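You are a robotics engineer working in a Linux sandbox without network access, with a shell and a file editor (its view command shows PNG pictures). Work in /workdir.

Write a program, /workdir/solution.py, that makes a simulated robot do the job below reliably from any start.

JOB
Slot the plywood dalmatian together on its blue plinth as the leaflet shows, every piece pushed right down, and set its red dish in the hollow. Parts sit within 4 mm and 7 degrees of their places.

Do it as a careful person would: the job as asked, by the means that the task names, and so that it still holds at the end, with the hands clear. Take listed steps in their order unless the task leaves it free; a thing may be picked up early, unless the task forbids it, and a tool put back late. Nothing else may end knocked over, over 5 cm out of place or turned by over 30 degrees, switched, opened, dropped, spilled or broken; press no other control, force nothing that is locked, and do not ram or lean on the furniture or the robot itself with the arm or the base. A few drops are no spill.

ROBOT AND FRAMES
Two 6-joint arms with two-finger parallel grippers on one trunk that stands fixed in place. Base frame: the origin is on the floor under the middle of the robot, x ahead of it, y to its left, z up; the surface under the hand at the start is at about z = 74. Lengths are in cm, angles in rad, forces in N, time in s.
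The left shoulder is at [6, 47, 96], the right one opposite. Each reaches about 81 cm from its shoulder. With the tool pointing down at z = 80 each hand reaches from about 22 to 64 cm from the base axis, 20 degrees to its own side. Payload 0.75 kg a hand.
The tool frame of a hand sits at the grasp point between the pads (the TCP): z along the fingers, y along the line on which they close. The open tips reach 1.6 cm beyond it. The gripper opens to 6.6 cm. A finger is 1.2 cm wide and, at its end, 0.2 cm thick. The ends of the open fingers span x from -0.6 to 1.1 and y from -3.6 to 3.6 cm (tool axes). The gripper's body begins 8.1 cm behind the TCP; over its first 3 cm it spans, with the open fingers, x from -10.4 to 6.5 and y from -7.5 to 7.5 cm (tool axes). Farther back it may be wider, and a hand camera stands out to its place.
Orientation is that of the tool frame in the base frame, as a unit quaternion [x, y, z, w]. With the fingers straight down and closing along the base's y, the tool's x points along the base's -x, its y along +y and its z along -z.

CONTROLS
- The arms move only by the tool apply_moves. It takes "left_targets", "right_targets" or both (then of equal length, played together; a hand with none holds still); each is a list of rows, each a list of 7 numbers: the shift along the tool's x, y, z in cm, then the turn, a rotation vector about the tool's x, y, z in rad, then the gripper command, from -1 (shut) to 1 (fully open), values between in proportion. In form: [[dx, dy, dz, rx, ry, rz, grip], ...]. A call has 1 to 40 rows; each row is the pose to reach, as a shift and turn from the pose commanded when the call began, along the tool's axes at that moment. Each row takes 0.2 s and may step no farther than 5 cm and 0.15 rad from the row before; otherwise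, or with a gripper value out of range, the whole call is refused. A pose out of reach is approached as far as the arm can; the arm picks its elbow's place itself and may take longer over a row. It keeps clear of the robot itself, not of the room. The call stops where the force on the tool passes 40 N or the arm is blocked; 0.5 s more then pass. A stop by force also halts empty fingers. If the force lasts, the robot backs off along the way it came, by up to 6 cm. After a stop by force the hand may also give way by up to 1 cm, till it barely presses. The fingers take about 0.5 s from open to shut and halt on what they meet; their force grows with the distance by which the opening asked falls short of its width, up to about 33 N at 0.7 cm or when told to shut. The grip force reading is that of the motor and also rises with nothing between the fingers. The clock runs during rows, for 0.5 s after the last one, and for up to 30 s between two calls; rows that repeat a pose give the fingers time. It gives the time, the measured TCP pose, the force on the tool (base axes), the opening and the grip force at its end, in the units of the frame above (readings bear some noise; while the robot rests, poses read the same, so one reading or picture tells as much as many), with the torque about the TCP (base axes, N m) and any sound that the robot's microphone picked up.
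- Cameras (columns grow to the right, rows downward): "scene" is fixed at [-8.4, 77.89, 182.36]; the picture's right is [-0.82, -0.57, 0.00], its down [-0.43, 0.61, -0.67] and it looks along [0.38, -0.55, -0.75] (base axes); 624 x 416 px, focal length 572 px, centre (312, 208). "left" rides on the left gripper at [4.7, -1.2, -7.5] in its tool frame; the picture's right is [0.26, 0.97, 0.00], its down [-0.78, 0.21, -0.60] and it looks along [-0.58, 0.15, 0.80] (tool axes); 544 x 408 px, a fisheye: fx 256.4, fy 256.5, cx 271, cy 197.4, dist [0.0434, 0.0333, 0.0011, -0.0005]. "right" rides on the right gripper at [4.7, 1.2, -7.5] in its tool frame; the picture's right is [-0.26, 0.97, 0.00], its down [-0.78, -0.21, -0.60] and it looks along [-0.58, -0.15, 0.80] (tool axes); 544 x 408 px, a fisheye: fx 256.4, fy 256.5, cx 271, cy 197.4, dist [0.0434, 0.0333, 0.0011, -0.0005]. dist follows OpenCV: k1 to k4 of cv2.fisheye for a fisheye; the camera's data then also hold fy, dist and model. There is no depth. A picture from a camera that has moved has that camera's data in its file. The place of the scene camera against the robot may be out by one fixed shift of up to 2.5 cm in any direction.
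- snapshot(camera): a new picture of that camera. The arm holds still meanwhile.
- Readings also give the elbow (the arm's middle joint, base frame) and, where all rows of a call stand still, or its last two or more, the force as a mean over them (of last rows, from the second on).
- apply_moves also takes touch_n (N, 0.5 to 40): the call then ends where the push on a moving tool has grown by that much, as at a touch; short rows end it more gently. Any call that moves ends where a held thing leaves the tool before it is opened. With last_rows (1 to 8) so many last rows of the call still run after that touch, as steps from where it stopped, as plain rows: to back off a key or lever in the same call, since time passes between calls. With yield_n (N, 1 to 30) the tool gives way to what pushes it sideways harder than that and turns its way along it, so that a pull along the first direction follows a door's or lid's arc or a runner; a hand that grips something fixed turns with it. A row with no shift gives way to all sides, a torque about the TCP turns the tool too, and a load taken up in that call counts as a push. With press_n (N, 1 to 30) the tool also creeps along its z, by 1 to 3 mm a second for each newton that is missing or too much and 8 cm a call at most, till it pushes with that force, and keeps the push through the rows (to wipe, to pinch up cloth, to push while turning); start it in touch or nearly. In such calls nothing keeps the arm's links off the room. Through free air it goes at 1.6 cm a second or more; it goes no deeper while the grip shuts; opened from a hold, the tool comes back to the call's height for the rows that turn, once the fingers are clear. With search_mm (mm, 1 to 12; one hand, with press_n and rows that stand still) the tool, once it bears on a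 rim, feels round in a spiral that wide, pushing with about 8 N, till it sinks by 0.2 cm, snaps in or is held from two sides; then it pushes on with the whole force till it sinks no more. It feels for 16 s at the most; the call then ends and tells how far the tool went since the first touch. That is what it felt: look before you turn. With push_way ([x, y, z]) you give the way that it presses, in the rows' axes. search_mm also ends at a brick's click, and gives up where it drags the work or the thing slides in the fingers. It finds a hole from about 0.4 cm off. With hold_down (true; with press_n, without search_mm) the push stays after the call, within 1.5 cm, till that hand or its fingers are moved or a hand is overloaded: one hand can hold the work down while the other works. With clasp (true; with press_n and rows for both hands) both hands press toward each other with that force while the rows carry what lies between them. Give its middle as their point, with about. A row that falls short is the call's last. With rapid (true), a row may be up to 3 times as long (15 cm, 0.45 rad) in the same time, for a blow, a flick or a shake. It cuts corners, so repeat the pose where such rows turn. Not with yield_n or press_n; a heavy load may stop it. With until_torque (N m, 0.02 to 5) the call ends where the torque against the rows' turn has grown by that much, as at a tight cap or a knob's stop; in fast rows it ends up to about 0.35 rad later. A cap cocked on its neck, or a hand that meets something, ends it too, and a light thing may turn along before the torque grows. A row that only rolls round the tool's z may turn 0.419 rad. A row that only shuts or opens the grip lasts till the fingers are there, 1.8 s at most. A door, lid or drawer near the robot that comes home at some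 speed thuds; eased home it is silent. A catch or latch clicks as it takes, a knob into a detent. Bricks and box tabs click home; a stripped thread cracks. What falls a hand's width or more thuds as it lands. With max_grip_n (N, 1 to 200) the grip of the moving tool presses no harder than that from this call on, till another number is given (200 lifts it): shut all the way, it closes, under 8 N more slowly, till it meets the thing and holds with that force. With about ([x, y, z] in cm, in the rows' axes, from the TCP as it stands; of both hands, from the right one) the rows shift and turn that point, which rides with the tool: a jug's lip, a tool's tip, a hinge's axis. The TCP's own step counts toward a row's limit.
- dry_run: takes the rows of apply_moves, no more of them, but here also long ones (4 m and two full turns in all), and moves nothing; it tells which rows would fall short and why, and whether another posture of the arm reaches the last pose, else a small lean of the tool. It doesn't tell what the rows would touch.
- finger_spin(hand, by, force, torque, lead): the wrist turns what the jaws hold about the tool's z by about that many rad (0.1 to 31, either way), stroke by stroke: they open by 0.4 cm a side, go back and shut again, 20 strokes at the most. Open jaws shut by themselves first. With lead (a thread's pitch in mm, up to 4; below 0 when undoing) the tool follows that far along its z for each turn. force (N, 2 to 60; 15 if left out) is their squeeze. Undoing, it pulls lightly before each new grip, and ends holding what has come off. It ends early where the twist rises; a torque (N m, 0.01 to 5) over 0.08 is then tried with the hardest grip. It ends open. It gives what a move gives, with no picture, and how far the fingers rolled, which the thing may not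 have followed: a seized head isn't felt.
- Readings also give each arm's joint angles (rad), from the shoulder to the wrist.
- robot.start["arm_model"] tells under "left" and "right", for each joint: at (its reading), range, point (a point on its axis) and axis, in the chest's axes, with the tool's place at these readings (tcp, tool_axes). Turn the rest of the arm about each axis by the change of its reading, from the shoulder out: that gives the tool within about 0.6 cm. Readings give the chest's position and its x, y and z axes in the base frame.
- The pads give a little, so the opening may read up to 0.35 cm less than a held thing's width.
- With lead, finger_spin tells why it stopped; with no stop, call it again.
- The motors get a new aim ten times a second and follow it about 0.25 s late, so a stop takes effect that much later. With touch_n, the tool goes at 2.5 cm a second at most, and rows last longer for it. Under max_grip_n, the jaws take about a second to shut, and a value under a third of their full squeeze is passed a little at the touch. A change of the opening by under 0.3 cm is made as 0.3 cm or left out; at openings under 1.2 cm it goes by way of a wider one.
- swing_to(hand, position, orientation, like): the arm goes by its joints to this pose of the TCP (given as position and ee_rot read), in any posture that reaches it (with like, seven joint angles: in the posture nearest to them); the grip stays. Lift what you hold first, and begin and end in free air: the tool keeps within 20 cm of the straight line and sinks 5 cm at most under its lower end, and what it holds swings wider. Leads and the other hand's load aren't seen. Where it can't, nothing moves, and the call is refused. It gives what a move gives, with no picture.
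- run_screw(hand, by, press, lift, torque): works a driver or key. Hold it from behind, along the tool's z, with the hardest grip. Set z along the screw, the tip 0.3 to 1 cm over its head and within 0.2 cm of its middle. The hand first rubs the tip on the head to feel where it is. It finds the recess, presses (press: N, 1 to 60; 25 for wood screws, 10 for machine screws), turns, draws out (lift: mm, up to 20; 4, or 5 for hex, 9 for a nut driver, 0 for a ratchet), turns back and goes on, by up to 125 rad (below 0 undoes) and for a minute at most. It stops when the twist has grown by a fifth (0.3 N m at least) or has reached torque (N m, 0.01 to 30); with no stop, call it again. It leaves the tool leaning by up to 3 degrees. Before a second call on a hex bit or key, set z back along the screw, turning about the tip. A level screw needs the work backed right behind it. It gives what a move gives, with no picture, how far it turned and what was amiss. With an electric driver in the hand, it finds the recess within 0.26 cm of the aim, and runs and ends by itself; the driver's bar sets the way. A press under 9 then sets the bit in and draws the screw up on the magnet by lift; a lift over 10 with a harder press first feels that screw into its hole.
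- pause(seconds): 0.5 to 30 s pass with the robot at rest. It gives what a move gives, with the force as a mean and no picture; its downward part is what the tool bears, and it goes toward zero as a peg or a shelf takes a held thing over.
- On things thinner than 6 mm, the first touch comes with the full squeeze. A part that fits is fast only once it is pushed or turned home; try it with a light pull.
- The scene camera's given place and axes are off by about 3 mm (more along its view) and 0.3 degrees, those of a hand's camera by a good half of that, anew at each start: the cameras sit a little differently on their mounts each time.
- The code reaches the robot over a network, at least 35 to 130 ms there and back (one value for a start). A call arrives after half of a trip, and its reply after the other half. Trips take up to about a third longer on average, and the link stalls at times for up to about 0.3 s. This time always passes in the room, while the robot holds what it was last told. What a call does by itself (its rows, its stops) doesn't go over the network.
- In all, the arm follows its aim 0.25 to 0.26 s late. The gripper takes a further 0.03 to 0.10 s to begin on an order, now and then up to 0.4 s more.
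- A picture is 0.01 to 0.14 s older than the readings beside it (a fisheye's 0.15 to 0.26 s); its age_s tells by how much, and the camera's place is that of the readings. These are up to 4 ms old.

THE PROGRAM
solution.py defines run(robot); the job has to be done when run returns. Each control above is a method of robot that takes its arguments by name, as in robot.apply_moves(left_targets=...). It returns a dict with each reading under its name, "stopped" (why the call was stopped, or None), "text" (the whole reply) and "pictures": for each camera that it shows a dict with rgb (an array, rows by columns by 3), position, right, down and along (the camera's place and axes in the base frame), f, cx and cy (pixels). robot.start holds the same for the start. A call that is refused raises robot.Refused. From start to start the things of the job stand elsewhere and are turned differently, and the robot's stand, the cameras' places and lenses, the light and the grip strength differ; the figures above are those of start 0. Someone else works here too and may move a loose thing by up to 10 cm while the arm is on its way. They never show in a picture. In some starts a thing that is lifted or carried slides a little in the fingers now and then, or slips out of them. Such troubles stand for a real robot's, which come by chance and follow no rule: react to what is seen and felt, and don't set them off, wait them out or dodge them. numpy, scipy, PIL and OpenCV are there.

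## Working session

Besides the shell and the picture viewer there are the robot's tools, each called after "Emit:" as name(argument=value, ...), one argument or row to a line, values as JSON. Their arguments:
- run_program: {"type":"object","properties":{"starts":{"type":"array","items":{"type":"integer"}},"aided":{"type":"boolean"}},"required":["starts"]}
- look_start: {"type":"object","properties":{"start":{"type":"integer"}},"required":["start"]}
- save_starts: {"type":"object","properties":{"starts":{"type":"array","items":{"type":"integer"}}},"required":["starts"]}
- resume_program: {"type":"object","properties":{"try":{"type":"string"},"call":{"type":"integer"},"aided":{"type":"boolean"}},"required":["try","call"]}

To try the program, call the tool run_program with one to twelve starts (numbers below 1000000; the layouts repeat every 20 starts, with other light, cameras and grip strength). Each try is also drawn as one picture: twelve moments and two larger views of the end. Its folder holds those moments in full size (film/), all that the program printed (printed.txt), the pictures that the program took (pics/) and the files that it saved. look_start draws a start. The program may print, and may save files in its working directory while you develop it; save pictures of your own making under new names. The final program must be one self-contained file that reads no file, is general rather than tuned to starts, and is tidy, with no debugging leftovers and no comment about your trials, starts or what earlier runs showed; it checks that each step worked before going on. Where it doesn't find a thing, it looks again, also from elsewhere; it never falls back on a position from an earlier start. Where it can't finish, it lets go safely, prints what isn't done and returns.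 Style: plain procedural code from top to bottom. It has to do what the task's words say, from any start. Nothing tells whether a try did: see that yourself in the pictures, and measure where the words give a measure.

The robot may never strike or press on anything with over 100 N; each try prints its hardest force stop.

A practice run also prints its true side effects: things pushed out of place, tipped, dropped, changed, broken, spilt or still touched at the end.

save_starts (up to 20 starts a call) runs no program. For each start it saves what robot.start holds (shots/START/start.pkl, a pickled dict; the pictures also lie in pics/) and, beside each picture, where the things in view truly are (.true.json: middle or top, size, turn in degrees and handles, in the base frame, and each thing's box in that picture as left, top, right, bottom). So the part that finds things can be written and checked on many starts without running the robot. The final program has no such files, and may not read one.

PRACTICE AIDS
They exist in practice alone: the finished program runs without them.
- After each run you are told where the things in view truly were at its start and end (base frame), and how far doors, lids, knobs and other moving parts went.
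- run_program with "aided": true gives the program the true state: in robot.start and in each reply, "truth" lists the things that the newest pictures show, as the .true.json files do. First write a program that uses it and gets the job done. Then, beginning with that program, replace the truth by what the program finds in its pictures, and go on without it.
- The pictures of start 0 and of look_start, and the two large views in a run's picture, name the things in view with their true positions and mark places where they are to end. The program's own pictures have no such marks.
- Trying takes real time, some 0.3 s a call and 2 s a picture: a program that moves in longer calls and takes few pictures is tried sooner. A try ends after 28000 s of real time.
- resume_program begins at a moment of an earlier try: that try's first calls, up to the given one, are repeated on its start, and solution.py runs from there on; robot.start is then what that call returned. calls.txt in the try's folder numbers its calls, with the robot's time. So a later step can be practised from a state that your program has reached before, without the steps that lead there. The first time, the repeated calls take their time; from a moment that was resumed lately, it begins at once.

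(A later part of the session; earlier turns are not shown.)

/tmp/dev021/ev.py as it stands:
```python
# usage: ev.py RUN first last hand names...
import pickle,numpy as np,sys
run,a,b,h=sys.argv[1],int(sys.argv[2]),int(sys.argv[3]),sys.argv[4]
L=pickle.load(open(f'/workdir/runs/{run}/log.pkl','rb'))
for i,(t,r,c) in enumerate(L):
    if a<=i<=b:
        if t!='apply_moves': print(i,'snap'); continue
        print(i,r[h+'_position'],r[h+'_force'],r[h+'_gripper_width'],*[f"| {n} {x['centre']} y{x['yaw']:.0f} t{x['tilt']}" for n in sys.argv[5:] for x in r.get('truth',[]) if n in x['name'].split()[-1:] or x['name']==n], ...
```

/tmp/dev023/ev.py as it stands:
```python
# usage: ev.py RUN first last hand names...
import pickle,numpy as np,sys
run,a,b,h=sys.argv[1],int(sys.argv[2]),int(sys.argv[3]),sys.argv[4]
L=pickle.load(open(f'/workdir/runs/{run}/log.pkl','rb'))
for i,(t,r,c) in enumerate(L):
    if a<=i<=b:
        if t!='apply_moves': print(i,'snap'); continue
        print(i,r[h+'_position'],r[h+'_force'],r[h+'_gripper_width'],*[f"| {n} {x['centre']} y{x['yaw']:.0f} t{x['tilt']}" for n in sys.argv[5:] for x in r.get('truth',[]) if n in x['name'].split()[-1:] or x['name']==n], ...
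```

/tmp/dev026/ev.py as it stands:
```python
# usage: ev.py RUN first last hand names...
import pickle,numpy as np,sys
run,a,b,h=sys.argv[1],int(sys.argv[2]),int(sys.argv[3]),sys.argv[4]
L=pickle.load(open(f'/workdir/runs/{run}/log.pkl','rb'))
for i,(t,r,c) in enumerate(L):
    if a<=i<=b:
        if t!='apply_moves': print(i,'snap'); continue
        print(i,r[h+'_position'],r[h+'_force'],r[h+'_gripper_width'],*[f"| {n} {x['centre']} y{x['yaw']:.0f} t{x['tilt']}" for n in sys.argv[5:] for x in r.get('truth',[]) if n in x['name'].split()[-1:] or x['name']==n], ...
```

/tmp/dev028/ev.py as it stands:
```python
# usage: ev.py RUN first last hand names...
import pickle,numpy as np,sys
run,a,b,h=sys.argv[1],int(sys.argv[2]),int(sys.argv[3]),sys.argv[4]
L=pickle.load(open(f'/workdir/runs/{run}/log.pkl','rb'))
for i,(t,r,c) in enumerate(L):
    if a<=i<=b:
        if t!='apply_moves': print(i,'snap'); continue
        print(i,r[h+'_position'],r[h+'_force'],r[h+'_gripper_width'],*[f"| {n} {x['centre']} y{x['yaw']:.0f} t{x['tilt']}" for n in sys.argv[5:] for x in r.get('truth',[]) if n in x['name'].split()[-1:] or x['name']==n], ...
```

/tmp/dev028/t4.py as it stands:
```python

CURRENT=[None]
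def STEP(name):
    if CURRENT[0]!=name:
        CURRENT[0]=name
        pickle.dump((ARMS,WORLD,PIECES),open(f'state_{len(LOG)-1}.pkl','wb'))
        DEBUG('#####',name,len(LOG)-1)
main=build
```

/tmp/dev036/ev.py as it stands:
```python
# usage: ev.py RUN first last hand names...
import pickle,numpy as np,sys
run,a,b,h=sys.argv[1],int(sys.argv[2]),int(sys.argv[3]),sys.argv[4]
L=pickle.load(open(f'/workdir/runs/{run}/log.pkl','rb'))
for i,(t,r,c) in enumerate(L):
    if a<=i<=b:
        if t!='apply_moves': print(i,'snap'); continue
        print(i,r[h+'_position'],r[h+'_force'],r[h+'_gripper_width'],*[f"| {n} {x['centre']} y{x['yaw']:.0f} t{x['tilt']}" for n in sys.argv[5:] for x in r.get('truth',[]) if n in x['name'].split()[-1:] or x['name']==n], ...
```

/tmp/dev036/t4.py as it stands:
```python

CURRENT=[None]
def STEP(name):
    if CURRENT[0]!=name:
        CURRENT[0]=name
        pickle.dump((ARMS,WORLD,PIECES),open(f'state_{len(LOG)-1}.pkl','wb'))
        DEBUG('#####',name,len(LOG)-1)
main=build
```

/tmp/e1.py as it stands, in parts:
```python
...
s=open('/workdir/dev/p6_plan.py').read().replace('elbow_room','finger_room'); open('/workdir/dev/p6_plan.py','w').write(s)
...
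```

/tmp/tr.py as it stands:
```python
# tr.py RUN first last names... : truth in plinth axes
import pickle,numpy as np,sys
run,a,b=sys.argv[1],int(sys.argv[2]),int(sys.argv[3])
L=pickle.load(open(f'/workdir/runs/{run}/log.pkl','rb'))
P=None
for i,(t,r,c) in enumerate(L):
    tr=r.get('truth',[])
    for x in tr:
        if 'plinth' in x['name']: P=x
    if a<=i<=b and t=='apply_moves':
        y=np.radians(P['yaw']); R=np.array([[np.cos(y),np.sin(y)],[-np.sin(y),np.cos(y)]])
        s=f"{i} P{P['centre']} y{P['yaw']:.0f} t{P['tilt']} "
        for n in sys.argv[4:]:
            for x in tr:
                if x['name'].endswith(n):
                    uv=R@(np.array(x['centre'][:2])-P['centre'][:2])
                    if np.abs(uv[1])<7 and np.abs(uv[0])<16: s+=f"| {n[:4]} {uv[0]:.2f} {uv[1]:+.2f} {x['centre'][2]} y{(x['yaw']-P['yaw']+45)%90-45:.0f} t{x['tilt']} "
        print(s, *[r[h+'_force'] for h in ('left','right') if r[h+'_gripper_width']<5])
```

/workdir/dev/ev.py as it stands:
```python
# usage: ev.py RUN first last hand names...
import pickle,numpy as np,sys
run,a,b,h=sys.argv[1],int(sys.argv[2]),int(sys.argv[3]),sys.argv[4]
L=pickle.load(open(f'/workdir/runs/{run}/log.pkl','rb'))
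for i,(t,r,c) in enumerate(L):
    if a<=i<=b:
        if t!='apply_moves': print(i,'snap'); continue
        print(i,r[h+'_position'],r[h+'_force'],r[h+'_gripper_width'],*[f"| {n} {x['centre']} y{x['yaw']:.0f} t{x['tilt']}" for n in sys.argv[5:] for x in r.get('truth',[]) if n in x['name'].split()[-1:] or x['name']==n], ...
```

```bash
cd /workdir && python3 - <<'EOF'
import glob,collections
C=collections.defaultdict(list)
for d in sorted(glob.glob('runs/02[368]_start*')+glob.glob('runs/037_start*')):
    name=None;n=0
    for l in open(d+'/debug.txt'):
        if l.startswith('====='): name=' '.join(l.split('(')[0].split()[1:3]); n=0
        if l.startswith('MISS'): n+=1
        if l.startswith(('relaxed','PUT BACK')):
            if n: C[name].append(str(n)+('P' if l[0]=='P' else ''))
            n=0
for k,v in C.items(): print(k,sorted(v,key=lambda s:int(s.rstrip('P'))))
EOF
sed -n 99,163p runs/037_start133/debug.txt | cut -c1-120 | grep -v "dog #" | head -48
```

```text
large rib ['1', '1', '1', '1', '1', '1', '2', '4', '10P']
small rib ['1', '1', '3', '4', '5', '10', '10', '12P', '23']
backbone ['1', '1', '1', '1', '1', '1', '2', '2', '2', '2', '2', '3', '3', '3', '3', '4', '4', '5', '7']
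rump ['1', '1', '1', '1', '1', '1']
head ['1', '1', '1']
hind legs ['1', '1', '1', '1', '2', '3', '6']
dish ['1', '1', '1', '1', '2']
front legs ['1', '1', '1', '1', '5']
tail ['1', '1', '1', '1', '2']
bone ['1', '1']
collar ['1', '1', '3']
ears ['1', '1']
##### hind legs 145
===== hind legs (25, 18.1, array([0.59, 9.49, 0.  ])) 302.30 146
rack #148 [631/678] 0.91 False
at grip [ 0.04 -0.01 -0.04  0.01  0.28 -0.35]
opening 0.36
  held #152 [153/172] 0 0.89 [-0.02 -0.02 -0.07  0.43 -0.19 -0.39]
  held #155 [160/182] 0 0.88 [ 0.16 -0.07 -0.03  0.02 -0.01  0.64]
  held #157 [170/191] 0 0.89 [ 0.17 -0.12 -0.06  0.16  0.09  0.5 ]
settled 1.50 [[-0.    0.1   1.33 -0.04  0.1   1.36]] 162
down 0.75 [[ 0.14 -0.01  1.16  0.11 -0.01  1.16]] [0.5, 0.5, 6.8]
MISS 1.16
  held #164 [158/178] 0 0.89 [ 0.21 -0.14 -0.05  0.14 -0.06  0.57]
settled 1.51 [[0.06 0.04 1.54 0.05 0.04 1.58]] 167
down 0.76 [[ 0.09 -0.2   1.44  0.08 -0.2   1.43]] [0.9, -0.5, 7.1]
MISS 1.44
  held #169 [156/178] 0 0.88 [ 0.27 -0.17 -0.06  0.13 -0.09  0.9 ]
settled 1.79 [[ 0.09 -0.07  1.81  0.08 -0.07  1.81]] 172
down 1.19 [[ 0.15 -0.03  1.53  0.13 -0.03  1.52]] [1.1, -0.9, 1.7]
  held #174 [166/191] 0 0.87 [ 0.26 -0.2  -0.13  0.58  0.04  0.72]
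down 0.63 [[ 0.24 -0.3   1.51  0.2  -0.31  1.41]] [2.6, -1.3, 8.9]
MISS 1.51
  held #176 [164/182] 0 0.90 [ 0.29 -0.22 -0.06  0.21  0.04  0.93]
settled 1.86 [[-0.04  0.    1.76 -0.08  0.    1.78]] 177
down 1.45 [[ 0.03 -0.08  1.64  0.   -0.08  1.62]] [1.5, -1.0, 1.0]
  held #178 [161/185] 0 0.87 [ 0.29 -0.24 -0.05  0.15  0.08  0.96]
settled 1.45 [[ 0.02 -0.06  1.62 -0.   -0.06  1.61]] 179
down 0.72 [[ 0.19 -0.33  1.51  0.19 -0.33  1.42]] [-1.0, -1.1, 5.8]
MISS 1.51
  held #181 [165/188] 0 0.88 [ 0.26 -0.26 -0.01 -0.1   0.09  0.83]
settled 1.86 [[ 0.06 -0.12  1.96  0.07 -0.12  1.95]] 185
down 1.45 [[ 0.09 -0.24  1.66  0.11 -0.24  1.62]] [1.5, -1.7, 1.5]
  held #186 [164/189] 0 0.87 [ 0.27 -0.27 -0.   -0.16  0.09  0.9 ]
settled 1.45 [[ 0.07 -0.01  1.45  0.03 -0.01  1.44]] 190
down 0.72 [[ 0.14 -0.16  1.33  0.13 -0.16  1.3 ]] [-0.3, 1.9, 6.3]
MISS 1.33
  held #192 [160/182] 0 0.88 [ 0.28 -0.28 -0.01 -0.12  0.04  0.98]
settled 1.68 [[-0.02 -0.06  1.88 -0.   -0.06  1.88]] 194
down 0.84 [[ 0.18 -0.23  1.43  0.18 -0.23  1.39]] [0.7, -1.2, 5.2]
  held #196 [166/191] 0 0.87 [ 0.22 -0.29 -0.11  0.5  -0.2   0.52]
down 0.53 [[ 0.18 -0.4   1.47  0.18 -0.4   1.35]] [1.4, -1.1, 9.1]
MISS 1.47
  held #198 [168/185] 0 0.91 [ 0.27 -0.3  -0.07  0.27 -0.23  0.88]
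settled 1.82 [[ 0.02 -0.06  1.84  0.02 -0.06  1.86]] 202
down 1.21 [[ 0.05 -0.22  1.68  0.07 -0.22  1.66]] [0.0, -1.9, 1.6]
  held #204 [161/182] 0 0.88 [ 0.36 -0.33 -0.01 -0.11 -0.09  1.47]
down 0.78 [[ 0.08 -0.17  1.24  0.07 -0.17  1.22]] [0.1, -1.0, 1.3]
down 0.61 [[ 0.02 -0.01  0.97  0.03 -0.01  0.94]] [0.4, 0.1, 1.4]
  held #207 [160/177] 0.04 0.86 [ 0.43 -0.33 -0.01 -0.19  0.03  2.17]
```

```bash
cd /workdir && awk '/##### bone/{p=1} p' runs/037_start139/debug.txt | cut -c1-130 | grep -v "^down" | head -42; python3 /tmp/tr.py 037_start139 588 606 collar head bone | cut -c1-200
```

```text
##### bone 577
===== bone (25, 17.3, array([2.29, 3.44, 0.  ])) 1109.50 578
rack #579 [83/92] 0.83 False
at grip [-0.13  0.05 -0.05 -0.73 -0.21 -0.02]
opening 0.31
  held #585 [22/25] 0 0.89 [ 0.   -0.01 -0.   -0.02  0.02 -0.02]
  held #587 [15/20] 0 0.79 [-0.   -0.01 -0.01 -0.03  0.04 -0.08]
  dog #587 [1341/1483] [[-0.    0.16  0.05]] [[ 0.67 -0.56  4.1 ]] [0.8]
  held #589 [18/22] 0 0.83 [-0.01 -0.01  0.   -0.04  0.04 -0.12]
  dog #589 [1352/1479] [[0.07 0.14 0.09]] [[-0.08  0.1   1.42]] [0.79]
settled 1.50 [[0.03 0.01 1.59]] 593
  held #594 [18/21] 0 0.86 [-0.01 -0.01  0.01 -0.04  0.03 -0.12]
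  dog #594 [1342/1460] [[0.12 0.13 0.11]] [[0.12 0.18 1.02]] [0.79]
settled 0.95 [[-0.    0.05  1.02]] 595
press [[-0.07 -0.    0.02]] [-0.4, -0.4, 1.3]
  held #597 [15/16] 0 0.99 [-0.01 -0.01  0.02 -0.03  0.03 -0.08]
  dog #597 [1349/1470] [[0.11 0.12 0.11]] [[0.05 0.17 0.03]] [0.81]
relaxed [[-0.05 -0.08  0.12]] [3.4, 6.3, -1.1]
  AMISS head #601 0.88 [ 0.06  0.02 -0.17 -2.09 -1.06 -0.23]
placed #601 [1430/1557] 0.96 [-0.35  0.08 -0.04 -0.27 -0.49  2.68]
STRAIGHTEN bone [-0.35  0.08 -0.04 -0.27 -0.49  2.68] 0.89 True [2.29 3.44 0.  ]
at grip [-0.03 -0.02 -0.05  0.17 -0.6   0.12]
opening 0.31
  held #608 [15/19] 0 0.79 [ 0.02 -0.02  0.02 -0.01 -0.    0.1 ]
  held #610 [14/16] 0 0.90 [ 0.02 -0.02  0.01 -0.02  0.01  0.07]
  dog #610 [1382/1503] [[0.08 0.22 0.06]] [[ 0.05 -0.07  3.56]] [0.87]
  held #612 [15/19] 0 0.78 [ 0.01 -0.02  0.02 -0.02  0.    0.07]
  dog #612 [1367/1484] [[0.07 0.15 0.09]] [[0.1  0.31 1.49]] [0.8]
settled 1.50 [[ 0.07 -0.08  1.56]] 614
  held #615 [15/18] 0 0.84 [ 0.01 -0.02  0.02 -0.01 -0.01  0.07]
  dog #615 [1372/1483] [[0.06 0.15 0.08]] [[0.06 0.21 0.99]] [0.84]
settled 0.95 [[-0.    0.05  0.99]] 616
press [[-0.07  0.12  0.04]] [3.1, 6.3, -0.4]
  held #618 [14/14] 0 1.00 [ 0.01 -0.03  0.02 -0.02 -0.01  0.09]
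  dog #618 [1343/1461] [[0.03 0.27 0.08]] [[-0.04  0.31  0.03]] [0.8]
relaxed [[-0.02 -0.03  0.23]] [-1.0, -1.5, -2.7]
  AMISS head #624 0.88 [ 0.    0.03 -0.17 -2.05 -1.3  -0.01]
placed #624 [1430/1568] 0.77 [-0.22  0.1  -0.01 -0.24  0.3   1.46]
##### head 624
  AMISS head #626 0.86 [-0.09  0.   -0.19 -2.34  0.07 -1.14]
placed #626 [750/955] 0.86 [-0.09 -0.18 -0.19 -2.34  0.07 -1.14]
STRAIGHTEN head [-0.09  0.   -0.19 -2.34  0.07 -1.14] 1.01 False [1.51 5.41 0.  ]
588 P[41.3, -1.0, 75.3] y2 t0 | coll -8.90 +0.21 89.0 y0 t2 | head -10.80 +0.28 92.3 y0 t0 | bone -0.50 +0.02 85.9 y-1 t0 | bone -13.20 +0.16 94.8 y-1 t1  [0.5, 0.1, -0.3] [-0.5, 1.8, 3.4]
590 P[41.3, -1.0, 75.3] y2 t0 | coll -8.80 +0.21 89.0 y0 t2 | head -10.80 +0.28 92.3 y0 t3 | bone -0.40 +0.01 85.9 y-1 t0 | bone -13.31 +0.06 94.5 y-1 t1  [0.5, -0.4, -0.4] [-2.3, -2.3, 1.2]
591 P[41.3, -1.0, 75.3] y2 t0 | coll -8.90 +0.21 89.0 y0 t2 | head -10.80 +0.28 92.3 y0 t0 | bone -0.50 +0.02 85.9 y-1 t0 | bone -12.80 +0.35 95.0 y-1 t1  [-0.1, -0.2, -0.6] [0.9, 0.4, 2.4]
592 P[41.3, -1.0, 75.3] y2 t0 | coll -8.90 +0.21 89.0 y0 t2 | head -10.80 +0.28 92.3 y0 t0 | bone -0.50 +0.02 85.9 y-1 t0 | bone -13.00 +0.25 94.9 y-1 t1  [-0.2, 0.8, -0.2] [0.6, 0.9, 1.7]
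593 P[41.3, -1.0, 75.3] y2 t0 | coll -8.90 +0.21 89.0 y0 t2 | head -10.80 +0.28 92.3 y0 t0 | bone -0.50 +0.02 85.9 y-1 t0 | bone -13.00 +0.25 94.3 y-1 t1  [-0.2, -1.1, 0.6] [0.5, 0.6, 2.4]
595 P[41.3, -1.0, 75.3] y2 t0 | coll -8.90 +0.21 89.0 y0 t2 | head -10.80 +0.28 92.3 y0 t0 | bone -0.50 +0.02 85.9 y-1 t0 | bone -13.00 +0.35 93.5 y-1 t1  [0.4, -0.2, 0.0] [0.1, 1.0, 2.0]
596 P[41.3, -1.0, 75.3] y2 t0 | coll -8.90 +0.21 89.0 y0 t2 | head -10.80 +0.28 92.3 y-1 t0 | bone -0.50 +0.02 85.9 y-1 t0 | bone -13.10 +0.26 93.3 y-1 t1  [-0.2, 0.7, -1.0] [-0.4, -0.4, 1.3]
598 P[41.3, -1.0, 75.3] y2 t0 | coll -8.90 +0.11 89.0 y0 t0 | head -10.80 +0.08 92.3 y0 t3 | bone -0.50 +0.02 85.9 y-1 t0 | bone -13.11 +0.06 93.4 y-1 t1  [0.7, 0.1, -0.2] [3.4, 6.3, -1.1]
599 P[41.3, -1.0, 75.3] y2 t0 | coll -8.90 +0.21 89.0 y-1 t3 | head -10.79 +0.48 92.3 y-1 t3 | bone -0.50 +0.02 85.9 y-1 t0 | bone -13.09 +0.56 93.3 y-1 t1  [0.3, -0.2, 0.5] [3.4, 6.4, -0.4]
600 P[41.3, -1.0, 75.3] y2 t0 | coll -8.90 +0.21 89.0 y-1 t3 | head -10.79 +0.48 92.3 y-1 t3 | bone -0.50 +0.02 85.9 y-1 t0 | bone -13.09 +0.56 93.3 y-1 t3  [-0.3, -0.8, 0.0] [0.0, 0.4, -3.6]
602 P[41.3, -1.0, 75.3] y2 t0 | coll -8.90 +0.21 89.0 y-1 t3 | head -10.79 +0.48 92.3 y-1 t3 | bone -0.50 +0.02 85.9 y-1 t0 | bone -13.09 +0.56 93.3 y-1 t3  [-0.1, -0.2, 0.3] [0.6, 0.3, -2.7]
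603 P[41.3, -1.0, 75.3] y2 t0 | coll -8.90 +0.21 89.0 y-1 t3 | head -10.79 +0.48 92.3 y-1 t3 | bone -0.50 +0.02 85.9 y-1 t0 | bone -13.09 +0.56 93.3 y-1 t3  [-0.7, 1.0, 0.2] [-3.6, -6.1, -2.1]
604 P[41.3, -1.0, 75.3] y2 t0 | coll -8.90 +0.21 89.0 y-1 t3 | head -10.79 +0.48 92.3 y-1 t3 | bone -0.50 +0.02 85.9 y-1 t0 | bone -13.09 +0.56 93.3 y-1 t3  [-0.3, 0.5, -0.3] [1.5, 1.2, 1.1]
605 P[41.3, -1.0, 75.3] y2 t0 | coll -8.90 +0.21 89.0 y-1 t3 | head -10.79 +0.48 92.3 y-1 t3 | bone -0.50 +0.02 85.9 y-1 t0 | bone -13.09 +0.56 93.3 y-1 t3  [-0.3, 0.4, 0.6] [2.9, 6.4, 0.0]
606 P[41.3, -1.0, 75.3] y2 t0 | coll -8.90 +0.21 89.0 y-1 t3 | head -10.79 +0.48 92.3 y-1 t3 | bone -0.50 +0.02 85.9 y-1 t0 | bone -13.09 +0.56 93.3 y-1 t3  [0.0, 1.0, -0.5] [3.7, 7.2, -0.8]
```

```bash
cd /workdir && awk '/##### bone/{p=1} p' runs/037_start134/debug.txt | cut -c1-130 | grep -v "^down" | head -24; python3 /tmp/tr.py 037_start134 540 556 collar head bone | cut -c1-200
```

```text
##### bone 530
===== bone (25, 21.3, array([2.29, 3.44, 0.  ])) 1057.30 531
rack #532 [121/130] 0.85 False
at grip [-0.08  0.04  0.03  0.19  0.08 -0.5 ]
opening 0.31
  held #538 [18/23] 0 0.77 [ 0.02 -0.01 -0.01 -0.    0.02  0.14]
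  held #540 [12/13] 0 0.90 [ 0.04 -0.03  0.   -0.01  0.01  0.21]
  dog #540 [1383/1490] [[0.1  0.14 0.1 ]] [[-0.06  0.34  3.11]] [0.88]
  held #542 [10/10] 0 0.91 [ 0.03 -0.02  0.   -0.01  0.03  0.21]
  dog #542 [1399/1518] [[0.14 0.19 0.12]] [[0.07 0.22 1.53]] [0.93]
settled 1.50 [[-0.06  0.03  1.53]] 543
  held #544 [9/10] 0.02 0.81 [ 0.02 -0.01 -0.   -0.    0.01  0.07]
  dog #544 [1393/1496] [[0.16 0.24 0.12]] [[0.22 0.16 1.13]] [0.92]
settled 0.95 [[ 0.06 -0.07  1.13]] 545
press [[ 0.06 -0.12  0.13]] [0.5, 0.4, 2.8]
  held #547 [7/7] 0 0.59 [ 0.02 -0.01 -0.    0.01  0.01  0.12]
  dog #547 [1402/1498] [[0.26 0.18 0.12]] [[0.23 0.15 0.11]] [0.94]
relaxed [[-0.1  -0.06  0.27]] [2.5, 4.9, 0.2]
  AMISS head #551 0.90 [ 0.11  0.02 -0.18 -2.14  0.47 -0.51]
placed #551 [1443/1541] 0.90 [-0.19  0.22 -0.07 -0.45  0.76  2.14]
STRAIGHTEN bone [-0.19  0.22 -0.07 -0.45  0.76  2.14] 0.75 True [2.29 3.44 0.  ]
at grip [ 0.01 -0.03 -0.12  0.33 -0.16  0.49]
opening 0.31
  held #556 [12/12] 0 1.00 [-0.   -0.    0.04 -0.05  0.02 -0.01]
541 P[37.3, -3.6, 75.4] y20 t0 | coll -8.70 +0.08 89.2 y0 t2 | head -10.59 +0.13 92.5 y0 t0 | bone -0.32 +0.01 86.0 y0 t0 | bone -12.93 +0.13 95.1 y1 t1  [0.2, 0.2, -0.5] [-0.1, 0.1, 2.8]
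543 P[37.3, -3.6, 75.4] y20 t0 | coll -8.70 +0.08 89.2 y0 t2 | head -10.59 +0.13 92.5 y0 t0 | bone -0.32 +0.01 86.0 y0 t0 | bone -12.75 +0.06 94.7 y0 t0  [0.3, 0.0, -0.5] [-0.3, 0.4, 2.1]
545 P[37.3, -3.6, 75.4] y20 t0 | coll -8.70 +0.08 89.2 y0 t2 | head -10.50 +0.10 92.5 y0 t1 | bone -0.32 +0.01 86.0 y0 t0 | bone -12.75 +0.06 93.8 y0 t0  [-0.3, 0.6, -0.3] [0.6, -0.1, 2.3]
546 P[37.3, -3.6, 75.4] y20 t0 | coll -8.60 +0.05 89.2 y0 t2 | head -10.50 +0.10 92.5 y0 t1 | bone -0.22 -0.03 86.0 y0 t0 | bone -12.75 +0.06 93.7 y0 t0  [0.6, -0.1, -0.6] [0.5, 0.4, 2.8]
548 P[37.3, -3.6, 75.4] y20 t0 | coll -8.73 -0.01 89.2 y1 t1 | head -10.57 -0.09 92.5 y1 t3 | bone -0.32 +0.01 86.0 y0 t0 | bone -12.85 -0.22 93.8 y0 t0  [1.3, 0.4, 0.4] [2.5, 4.9, 0.2]
549 P[37.3, -3.6, 75.4] y20 t0 | coll -8.70 +0.08 89.2 y1 t3 | head -10.56 +0.23 92.5 y1 t2 | bone -0.32 +0.01 86.0 y0 t0 | bone -12.90 +0.23 93.5 y0 t4  [1.1, -0.3, 0.1] [3.7, 4.8, -0.5]
550 P[37.3, -3.6, 75.4] y20 t0 | coll -8.70 +0.08 89.2 y0 t3 | head -10.56 +0.23 92.5 y1 t3 | bone -0.32 +0.01 86.0 y0 t0 | bone -12.87 +0.32 93.5 y0 t3  [0.0, 0.1, -0.5] [-0.4, -0.3, -3.3]
552 P[37.3, -3.6, 75.4] y20 t0 | coll -8.70 +0.08 89.2 y0 t3 | head -10.56 +0.23 92.5 y1 t3 | bone -0.32 +0.01 86.0 y0 t0 | bone -12.87 +0.32 93.5 y0 t3  [0.7, 0.7, 0.6] [0.6, 0.4, -2.2]
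553 P[37.3, -3.6, 75.4] y20 t0 | coll -8.70 +0.08 89.2 y0 t3 | head -10.56 +0.23 92.5 y1 t3 | bone -0.32 +0.01 86.0 y0 t0 | bone -12.87 +0.32 93.5 y0 t3  [-0.3, 0.0, 0.4] [0.4, -0.2, 2.5]
554 P[37.3, -3.6, 75.4] y20 t0 | coll -8.70 +0.08 89.2 y0 t3 | head -10.65 +0.26 92.5 y1 t3 | bone -0.32 +0.01 86.0 y0 t0 | bone -12.87 +0.32 93.5 y0 t3  [-0.1, -0.1, 0.0] [-0.1, -0.3, 1.4]
555 P[37.3, -3.6, 75.4] y20 t0 | coll -8.70 +0.08 89.2 y0 t2 | head -10.69 +0.17 92.5 y0 t0 | bone -0.32 +0.01 86.0 y0 t0 | bone -13.03 +0.17 95.8 y0 t3  [-0.3, 0.2, 1.0] [0.4, -0.8, -3.1]
```

```bash
cd /workdir && sed -n 1,75p runs/037_start131/debug.txt | cut -c1-200 | grep -B12 -A12 "NOTE 82" | cut -c1-200; python3 dev/ev.py 037_start131 76 88 left plinth
```

```text
   shove [ 0.03  0.02 -0.13] [-2.32  1.41] [5.4, 0.2, 1.6]
   shove [ 0.26 -0.11 -0.25] [-1.93  1.26] [4.3, -1.6, 3.2]
   shove [-0.09  0.1  -0.15] [-2.    1.55] [6.4, -0.2, 2.8]
   shove [ 0.16 -0.05 -0.22] [-1.76  1.5 ] [5.2, -0.6, 1.8]
   shove [ 0.01  0.18 -0.13] [-1.59  2.16] [0.3, -6.2, 7.0]
   shove [-0.2   0.31 -0.14] [-1.67  3.15] [-0.6, -10.0, 6.7]
   shove [ 0.62 -0.53 -0.31] [-1.09  1.66] [-2.8, -7.2, 2.7]
   shove [ 0.36 -0.17 -0.16] [-0.67  1.29] [-2.7, -7.2, 2.8]
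   shove [ 0.22 -0.21 -0.07] [-0.49  0.64] [-3.5, -7.4, 3.1]
   shove [ 0.03 -0.07 -0.08] [-0.51  0.37] [-3.3, -8.3, 3.0]
   shove [ 0.05 -0.05 -0.01] [-0.48  0.2 ] [-3.0, -8.4, 4.0]
PUSH 78 right ((13.3, 6.5, 90), np.float64(6.75)) [1] [ 37.44   8.2  210.13] [ -1.66  -6.47 -28.79] [ -0.28  -7.27 -29.53] [-0.04]
NOTE 82 stopped in row 6 (left hand): the force on the tool passed its limit at 41 N (the readings are from after the stop); the commanded pose is now the measured one ['stopped in row 6 (left hand): 
PUSH 85 left ((2, -6.5, -90), np.float64(8.25)) [0] [ 34.08  14.62 179.88] [-0.54  8.23  7.57] [ 0.   -0.2   0.12] [0.08]
   shove [-0.08 -0.27  0.13] [-0.02 -0.96] [-3.4, 4.7, 2.0]
   shove [-0.06 -0.22  0.05] [-0.   -1.75] [-2.4, 3.7, 0.7]
   shove [ 0.02 -0.05  0.  ] [ 0.1  -1.94] [-3.6, 4.5, 1.9]
   shove [ 0.02 -0.07  0.02] [ 0.2  -2.22] [-3.6, 5.7, 1.2]
   shove [ 0.   -0.13  0.04] [ 0.32 -2.71] [-3.3, 6.8, 2.0]
   shove [-0.01 -0.09  0.07] [ 0.36 -3.03] [-2.6, 6.2, 2.4]
   shove [ 0.03 -0.11  0.02] [ 0.54 -3.47] [-3.4, 4.8, 3.1]
PUSH 98 left ((4.5, -6.5, -90), np.float64(4.5)) [0] [ 34.1   14.88 180.01] [-0.35  4.48  8.9 ] [-0.4   4.46 11.63] [-0.49]
   shove [-0.1  -0.4   0.12] [ 0.17 -1.21] [-5.1, 5.9, 1.3]
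   shove [-0.06 -0.36  0.13] [ 0.41 -2.31] [-5.1, 6.6, 1.1]
   shove [ 0.02 -0.11  0.07] [ 0.59 -2.69] [-3.7, 5.2, 3.0]
76 [22.96, 38.1, 103.65] [1.4, 0.6, 0.5] 0.0 | plinth [34.5, 15.4, 75.3] y-180 t0 
77 [22.95, 38.1, 103.65] [0.5, -0.6, 0.7] 0.0 | plinth [34.5, 15.4, 75.3] y-180 t0 
78 snap
79 [22.95, 38.08, 103.64] [1.3, 0.6, 0.9] 0.0 | plinth [34.5, 15.4, 75.3] y-180 t0 
80 [32.81, 22.84, 80.26] [1.7, -1.6, 2.2] 0.0 | plinth [34.5, 15.4, 75.3] y-180 t0 
81 snap
82 [32.97, 22.92, 78.35] [-0.1, 0.6, 0.6] 0.0 | plinth [34.5, 15.4, 75.3] y-180 t0 STOP
83 [32.94, 23.82, 81.22] [1.5, -0.5, -2.8] 0.0 | plinth [34.5, 15.4, 75.3] y-180 t0 
84 [32.64, 23.94, 89.95] [-0.6, 0.7, -2.8] 0.0 | plinth [34.5, 15.4, 75.3] y-180 t0 
85 snap
86 [30.49, 23.45, 80.76] [1.3, -0.7, 0.7] 0.0 | plinth [34.5, 15.4, 75.3] y-180 t0 
87 snap
88 [30.48, 23.5, 77.11] [0.4, -0.7, 2.0] 0.0 | plinth [34.5, 15.4, 75.3] y-180 t0 
```

```bash
cd /workdir/dev; wc -l p*.py t4.py tlog.py; cat p8_build.py | sed -n 1,330p
```

```text
    11 p0_head.py
   357 p1_vision.py
    76 p2_arm.py
   181 p3_parts.py
   112 p4_motion.py
   299 p5_world.py
   274 p6_plan.py
   215 p7_push.py
   643 p8_build.py
    17 pushes.py
     8 t4.py
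    41 tlog.py
  2234 total


# ---------------------------------------------------------------- looking

SLOT_PLAY = np.r_[0.1, 0.05, 0.05, np.radians([1.0, 0.5, 0.7])]
SEAT_PLAY = np.r_[0.04, 0.04, 0.04, np.radians([0.8, 1.5, 0.6])]
NECK_PLAY = np.r_[0.04, 0.04, 0.04, np.radians([1.4, 1.5, 1.4])]
UNSEATED = np.r_[0.12, 0.4, 0.12, np.radians([1.5, 3, 2])]
TILTED = np.r_[0.12, 0.12, 0.2, np.radians([3, 3, 0.2])]
TRUST = np.array([0.8, 0.5, 0.8, 0.8, 1, 0.6])
PINCH = pose((0.4, 0, 0.8))

# How a held piece is sought: from which pose, swung how far, within what shift and turn, and at what handicap.
SLIDES = [('pose', 0, 0.1, 1.5, 0), ('grasped', 0, 0.1, 1.5, 0.02), ('pose', 0, 0.1, 6, 0.04), ('pose', 0, 0.3, 6, 0.1),
          ('pose', 0, 0.8, 12, 0.16), ('grasped', -40, 0.5, 7.5, 0.16), ('grasped', 40, 0.5, 7.5, 0.16)]

# Places from which the left hand overlooks the table, with its swing and tilt; the right hand mirrors them.
VIEWPOINTS = [((38, 32, 104), 0, -10), ((30, 14, 103), -30, 10), ((36, 4, 100), -50, 15), ((40, 14, 102), 10, -5),
              ((30, 36, 108), 10, 10), ((28, 22, 110), -10, 10), ((44, 30, 108), -30, -5), ((30, 8, 108), -20, 0)]


def other_hand(hand):
    return 'right' if hand == 'left' else 'left'


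def park(robot, hand):
    approach(robot, hand, leaning((24, -38 * SENSE[hand], 104), 180, 0), 5)


def take_turn(robot, hand):
    """Gives this hand the table to itself."""
    park(robot, other_hand(hand))
    WORLD['hand'] = hand


def look_round(robot, hand, viewpoints):
    """Views from one place after another, with the hand and its load above everything on the table."""
    take_turn(robot, hand)
    side, top = -SENSE[hand], cloud_now()[:, 2].max()
    for (x, y, z), swing, tilt in viewpoints:
        T = leaning((x, side * y, z), 180 + side * swing, tilt)
        load = [cloud_of([(name, T @ PIECES[name]['pose'])])[:-1, 2].min() for name in pieces_on(hand)]
        travel(robot, hand, within_reach(hand, raised(T, max(0, top + 3 - min(load + [z - 2])))))
        yield take_view(robot, hand)


def sight(view, board):
    return bool(board in WORLD['known'] and register(view, board)) or detect(view, board)


def find(robot, hand, board):
    """Searches for a board that isn't where it was expected. Tells whether it was found."""
    DEBUG('FIND', board, WORLD['x'][BLOCK[board]] * (1, 1, 57.3))
    loosen(board, 0.5, 2)
    for looker in (hand, other_hand(hand)) if board == 'plinth' else (hand,):
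        for view in look_round(robot, looker, VIEWPOINTS[board == 'plinth':]):
            if sight(view, board):
                DEBUG('FOUND', view, WORLD['x'][BLOCK[board]] * (1, 1, 57.3))
                return True
    return False


def regain(robot, hand, board, rise):
    """Lifts the hand clear and looks for the board from there, then from elsewhere. Tells whether it was found."""
    travel(robot, hand, within_reach(hand, raised(tool_now(hand), rise)))
    return sight(take_view(robot, hand), board) or find(robot, hand, board)


def survey(robot):
    """Finds the plinth, the racks and the table's ends. Tells whether all were found."""
    views = []
    for viewpoints in (VIEWPOINTS[:4], VIEWPOINTS[4:], VIEWPOINTS):
        for hand in HANDS:
            for view in look_round(robot, hand, viewpoints):
                views.append(view)
                for board in (hand + ' rack', 'plinth'):
                    sight(view, board)
        if len(WORLD['known']) == len(BOARDS):
            find_table_ends(views)
            DEBUG('survey', WORLD['x'][24:].reshape(3, 3) * (1, 1, 57.3), WORLD['front'], WORLD['back'])
            return True
    return False


def see_held(view, name):
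    """Fits the held piece to the view and keeps its pose in the hand. Tells whether it was found.

    It is sought as it was last seen and as it was grasped, then farther off, which takes better evidence,
    and if it hardly shows at all, swung round between the pads.
    """
    hand, piece = view['hand'], PIECES[name]
    names = things(hands=[hand])
    k, bodies, tool, best = names.index(name), bodies_of(names), tool_now(hand), (0, None)
    for start, swing, cm, degrees, handicap in SLIDES:
        if best[0] > (0.3 if swing else 0.95 - handicap):
            break
        bodies[k] = (bodies[k][0], tool @ PINCH @ pose(rotation=turn('y', swing)) @ inv(PINCH) @ piece[start])
        sigma = np.r_[cm, 0.1, cm, np.radians([2 if name == 'dish' else 0.5, degrees, 0.5])]
        result = fit(view, camera_now(hand), np.zeros(6), bodies, [k], [(tool @ PINCH, [k], sigma)], degrees > 2)
        result['handicap'] = handicap + swing  # DEBUG
        best = max(best, (share_found(result, [k], 12) - handicap, result), key=lambda item: item[0])
    DEBUG('  held', view, best[1] or result, (best[1] or result)['handicap'], best[0], best[0] > 0.5 and gap(piece['grasped'], inv(tool) @ best[1]['bodies'][k][1]))
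    if best[0] > 0.5:
        piece['pose'] = inv(tool) @ best[1]['bodies'][k][1]
    return best[0] > 0.5


def off_seat(name, T):
    """Shift and turn of a piece at T from its seat, in its own axes at its joints."""
    return gap(PIECES[name]['seat'] @ joint_frame(name), T @ joint_frame(name))


def keep_pose(name, T, trust):
    """Notes how a piece stands on the plinth, trusting each part of its offset so far. It can't be below its seat."""
    off = off_seat(name, T) * trust
    up = 2 if name == 'dish' else 1
    off[up] = max(off[up], 0)
    PIECES[name]['pose'] = PIECES[name]['seat'] @ joint_frame(name) @ nudge(off) @ inv(joint_frame(name))


def off_goal(name, board, goal):
    """How far each of the piece's joints is from the goal, in the board's axes."""
    return apply(inv(board_pose(board)) @ pose_of(name), joint_points(name)) - apply(goal, joint_points(name))


def misfit(name):
    """How far a piece stands above or beside its seat, as a share of what the job allows."""
    off = off_goal(name, 'plinth', PIECES[name]['seat'])
    off[:, 2] = np.maximum(off[:, 2], 0)
    turned = off_seat(name, PIECES[name]['pose'])[3:5 if name == 'dish' else 6]
    return max(np.linalg.norm(off, axis=1).max() / 0.4, np.linalg.norm(turned) / np.radians(7))


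def fault(name):
    """A piece's misfit; for the head also how far it would carry the bone and the ears off to one side."""
    aside = np.abs(apply(PIECES[name]['pose'], HEAD_SLOTS)[:, 1]).max() if name == 'head' else 0
    return max(misfit(name), aside / 0.33)


def play_of(name):
    return TILTED if name == 'dish' else UNSEATED if is_set(name) else SLOT_PLAY


def see_board(view, board, watched=(), doubtful=None):
    """Fits a board and the pieces on it and keeps how they stand. Gives the fit or None.

    A piece that doesn't show where it should is searched for by itself, sooner if it is watched.
    The fit also gives, for each piece, its pose on the board and the share of its edges that was found.
    """
    slack = {name: NECK_PLAY if name in ('collar', 'head') else SEAT_PLAY
             for name in STEPS if board == 'plinth' and is_set(name)}
    slack.update({doubtful: play_of(doubtful)} if doubtful else {})
    result = register(view, board, slack)
    if result is None:
        return None
    bodies, result['found'], result['poses'] = result['bodies'], {}, {}
    for name in slack:
        k, trust = result['names'].index(name), 1 if name == doubtful else TRUST
        found, clear = share_found(result, [k], 12), result['count'][k] > 40
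        for wider in (1, 3):
            if found < (0.7 if name in watched else 0.45 * clear):
                group = loose_group(result['names'], name, bodies[k][1], play_of(name) * wider)
                trial = fit(view, result['camera'], np.zeros(6), bodies, group[1], [group])
                DEBUG('   refit', name, found, wider, share_found(trial, [k], 12), gap(bodies[k][1] @ joint_frame(name), trial['bodies'][k][1] @ joint_frame(name)))
                if share_found(trial, [k], 25) > max(found + 0.05 * (1 + wider), 0.55 + 0.03 * wider):
                    bodies, found, trust = trial['bodies'], share_found(trial, [k], 25), 1
        result['found'][name], result['poses'][name] = found, inv(result['board']) @ bodies[k][1]
        piece = PIECES[name]
        if found > 0.5 and is_set(name):
            keep_pose(name, result['poses'][name], trust)
            piece['amiss'] = fault(name) > piece['allowed'] + 0.15
            if piece['amiss'] and piece['done']: DEBUG('  AMISS', name, view, found, off_seat(name, piece['pose']))
        elif found > 0.5:
            piece['pose'] = result['poses'][name]
        elif clear and found < 0.35:
            piece['amiss'] = True
            DEBUG('  AMISS', name, view, found, result['count'][k])
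    return result


def inspect(robot, name):
    """Looks at a piece from above its grip and, if it shows badly, from either side. Tells whether it is there."""
    hand, board, grip = hand_for(name), PIECES[name]['on'], PIECES[name]['grip']
    for rise, aside, least in ((0, 0, 0.62), (2, 4, 0.55), (2, -4, 0.55), (0, 0, 0.4)):
        take_turn(robot, hand)
        ARMS[hand]['grip'] = FULL_OPENING if name == 'dish' else 2.4
        T = clear_above(hand, pose_of(name) @ grip @ pose((0, aside, 0)), lift_clear(name, grip) + rise)
        approach(robot, hand, T, 2.2)
        view = take_view(robot, hand)
        if board == 'table':
            if spot_dish(view):
                return True
            continue
        result = see_board(view, board, [name], name)
        DEBUG('placed' if board == 'plinth' else 'rack', view, result, result and result['found'][name], result and board == 'plinth' and off_seat(name, result['poses'][name]))
        if result and result['found'][name] > least:
            return True
        if result is None:
            find(robot, hand, board)
    return False


# ---------------------------------------------------------------- pushing the plinth

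def plinth_place():
    return WORLD['x'][BLOCK['plinth']].copy()


def push(robot, hand, stroke, stance):
    """Makes one push with the shut fingertips and sees where the plinth went. Tells whether it was seen."""
    take_turn(robot, hand)
    planned, ARMS[hand]['grip'] = plinth_place(), 0
    travel(robot, hand, stroke_path(planned, stroke, stance)[0])
    if not see_board(take_view(robot, hand), 'plinth'):
        if not find(robot, hand, 'plinth'):
            return False
        if np.abs((plinth_place() - planned) * (1, 1, 15)).max() > 1.5:
            return True
        take_turn(robot, hand)
        travel(robot, hand, stroke_path(plinth_place(), stroke, stance)[0])
    before = plinth_place()
    start, *along, back = stroke_path(before, stroke, stance)[1:-1]
    if go(robot, hand, start, 1.0):
        settle(robot, hand, start, [FINGERTIP], 0.3, 3)
    if np.linalg.norm(apply(start, FINGERTIP) - apply(tool_now(hand), FINGERTIP)) < 0.9:
        shove(robot, hand, [joints_to(hand, T) for T in along])
        done = np.argmin([np.linalg.norm(gap(T, tool_now(hand))[:3]) for T in along]) / (len(along) - 1) * stroke[1]
        loosen('plinth', 0.2 + 0.06 * done, 1 + 0.6 * done, shifted(before, slide_of(stroke[0], done)))
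    off = pose(back[:3, 3] - along[-1][:3, 3]) @ tool_now(hand)
    follow(robot, hand, [joints_to(hand, T) for T in (tool_now(hand), off, raised(off, 3))], free=False)
    seen = regain(robot, hand, 'plinth', 9)
    moved = np.linalg.norm((plinth_place() - before)[:2]) > 0.3 * stroke[1]
    PLAN['barred'] = [] if moved else PLAN['barred'] + [(hand, stroke[0])]
    DEBUG('PUSH', len(LOG) - 1, hand, stroke, [k for k, s in enumerate(STANCES) if s is stance], before * (1, 1, 57.3), slide_of(*stroke) * (1, 1, 57.3), np.r_[turn('z', -57.3 * before[2])[:2, :2] @ (plinth_place() - before)[:2], 57.3 * (plinth_place() - before)[2]], leeway(plinth_place()[None]))
    return seen


def arrange(robot, name):
    """Pushes the plinth to where this piece and the later ones can be set. Gives the way to set it, or None."""
    names, fresh = list(STEPS)[list(STEPS).index(name):], False
    for _ in range(40):
        if name not in PLAN.get('before', ()) or np.abs(PLAN['racks'] - WORLD['x'][RACK_BLOCKS]).max() > 1.5:
            plan_pushes(names)
            fresh = True
        chosen = next_push(name, WORLD['hand'])
        if not fresh and (chosen or best_way(name) is None):
            PLAN.clear()
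        elif chosen is None:
            break
        elif not push(robot, *chosen):
            return None
    return best_way(name)


# ---------------------------------------------------------------- taking and setting a piece

CATCH_FORCE = 5.5

# Offsets from the seen place of a slot, to be tried in turn when a piece catches on a rim.
AIMS = 0.11 * np.array([(0, 0), (0, 0), (0, 0), (1, 1), (-1, -1), (1, -1), (-1, 1), (0, 0), (2, 0), (-2, 0), (0, 2), (0, -2)])


def holding(name):
    arm = ARMS[hand_for(name)]
    return arm['grip'] == 0 and arm['opening'] > (3 if name == 'dish' else 0.15)


def clearing(name):
    """An opening that lets go of the piece without touching its neighbours."""
    return 5.8 if name == 'dish' else 1.3 if 'rib' in name else 2.0


def grasp(robot, name):
    """Comes down on the piece and shuts the fingers. Tells whether they hold it."""
    hand, piece, tip = hand_for(name), PIECES[name], pose(FINGERTIP)
    at, grip = pose_of(name), piece['grip'] @ pose((0, -ARMS[hand]['midplane'], 0))
    T = leaned_in(hand, at @ grip)
    above = within_reach(hand, raised(T, lift_clear(name, grip)))
    approach(robot, hand, above, 2.7)
    settle(robot, hand, above, [FINGERTIP], 0.45, 2)
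    if go(robot, hand, T, 1.0):
        settle(robot, hand, T, [FINGERTIP], 0.15)
    DEBUG('at grip', gap(at @ grip, tool_now(hand)))
    if np.abs(gap(T @ tip, tool_now(hand) @ tip)[:3]).max() < 0.6:
        set_grip(robot, hand, 0, max_grip_n=20 if name == 'dish' else 200)
        if piece['on'] in BOARDS:
            loosen(piece['on'], 0.2, 0.6)
        if holding(name):
            # The pads draw the piece to their middle and turn it parallel to them.
            off = gap(at @ grip @ tip, tool_now(hand) @ tip) * (1, 0, 1, 0, 1, 0)
            held = inv(grip @ tip @ nudge(off) @ inv(tip))
            piece.update(on=hand, pose=held, grasped=held, done=False)
            return True
    DEBUG('NO GRASP', ARMS[hand]['opening'])
    set_grip(robot, hand, clearing(name))
    go(robot, hand, above, 1.0, free=False)
    return False


def pick(robot, name):
    """Lifts the piece out of its slot and sees how it sits in the fingers. Tells whether it has slid far in them."""
    hand, piece = hand_for(name), PIECES[name]
    if not grasp(robot, name):
        return False
    for _ in range(2):
        go(robot, hand, raised(tool_now(hand), 2.5), 0.6, free=False)
        DEBUG('opening', ARMS[hand]['opening'])
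        if not (holding(name) and see_held(take_view(robot, hand), name)):
            return False
        if np.linalg.norm(apply(piece['grasped'] @ inv(piece['pose']), FINGERTIP) - FINGERTIP) < 0.7:
            if name != 'dish':
                ARMS[hand]['midplane'] = apply(piece['pose'] @ piece['grip'], FINGERTIP)[1]
            return False
    return True


def tool_for(name, board, goal, height=0.0):
    """The tool's pose that has the held piece this high above the goal, a pose on the board."""
    return raised(board_pose(board) @ goal @ inv(PIECES[name]['pose']), height)


def held_points(name):
    return apply(PIECES[name]['pose'], joint_points(name))


def rims_of(name, board):
    return JOINTS[kind_of(name)][1] if board == 'plinth' else [1.2]


def past_rims(name, board):
```

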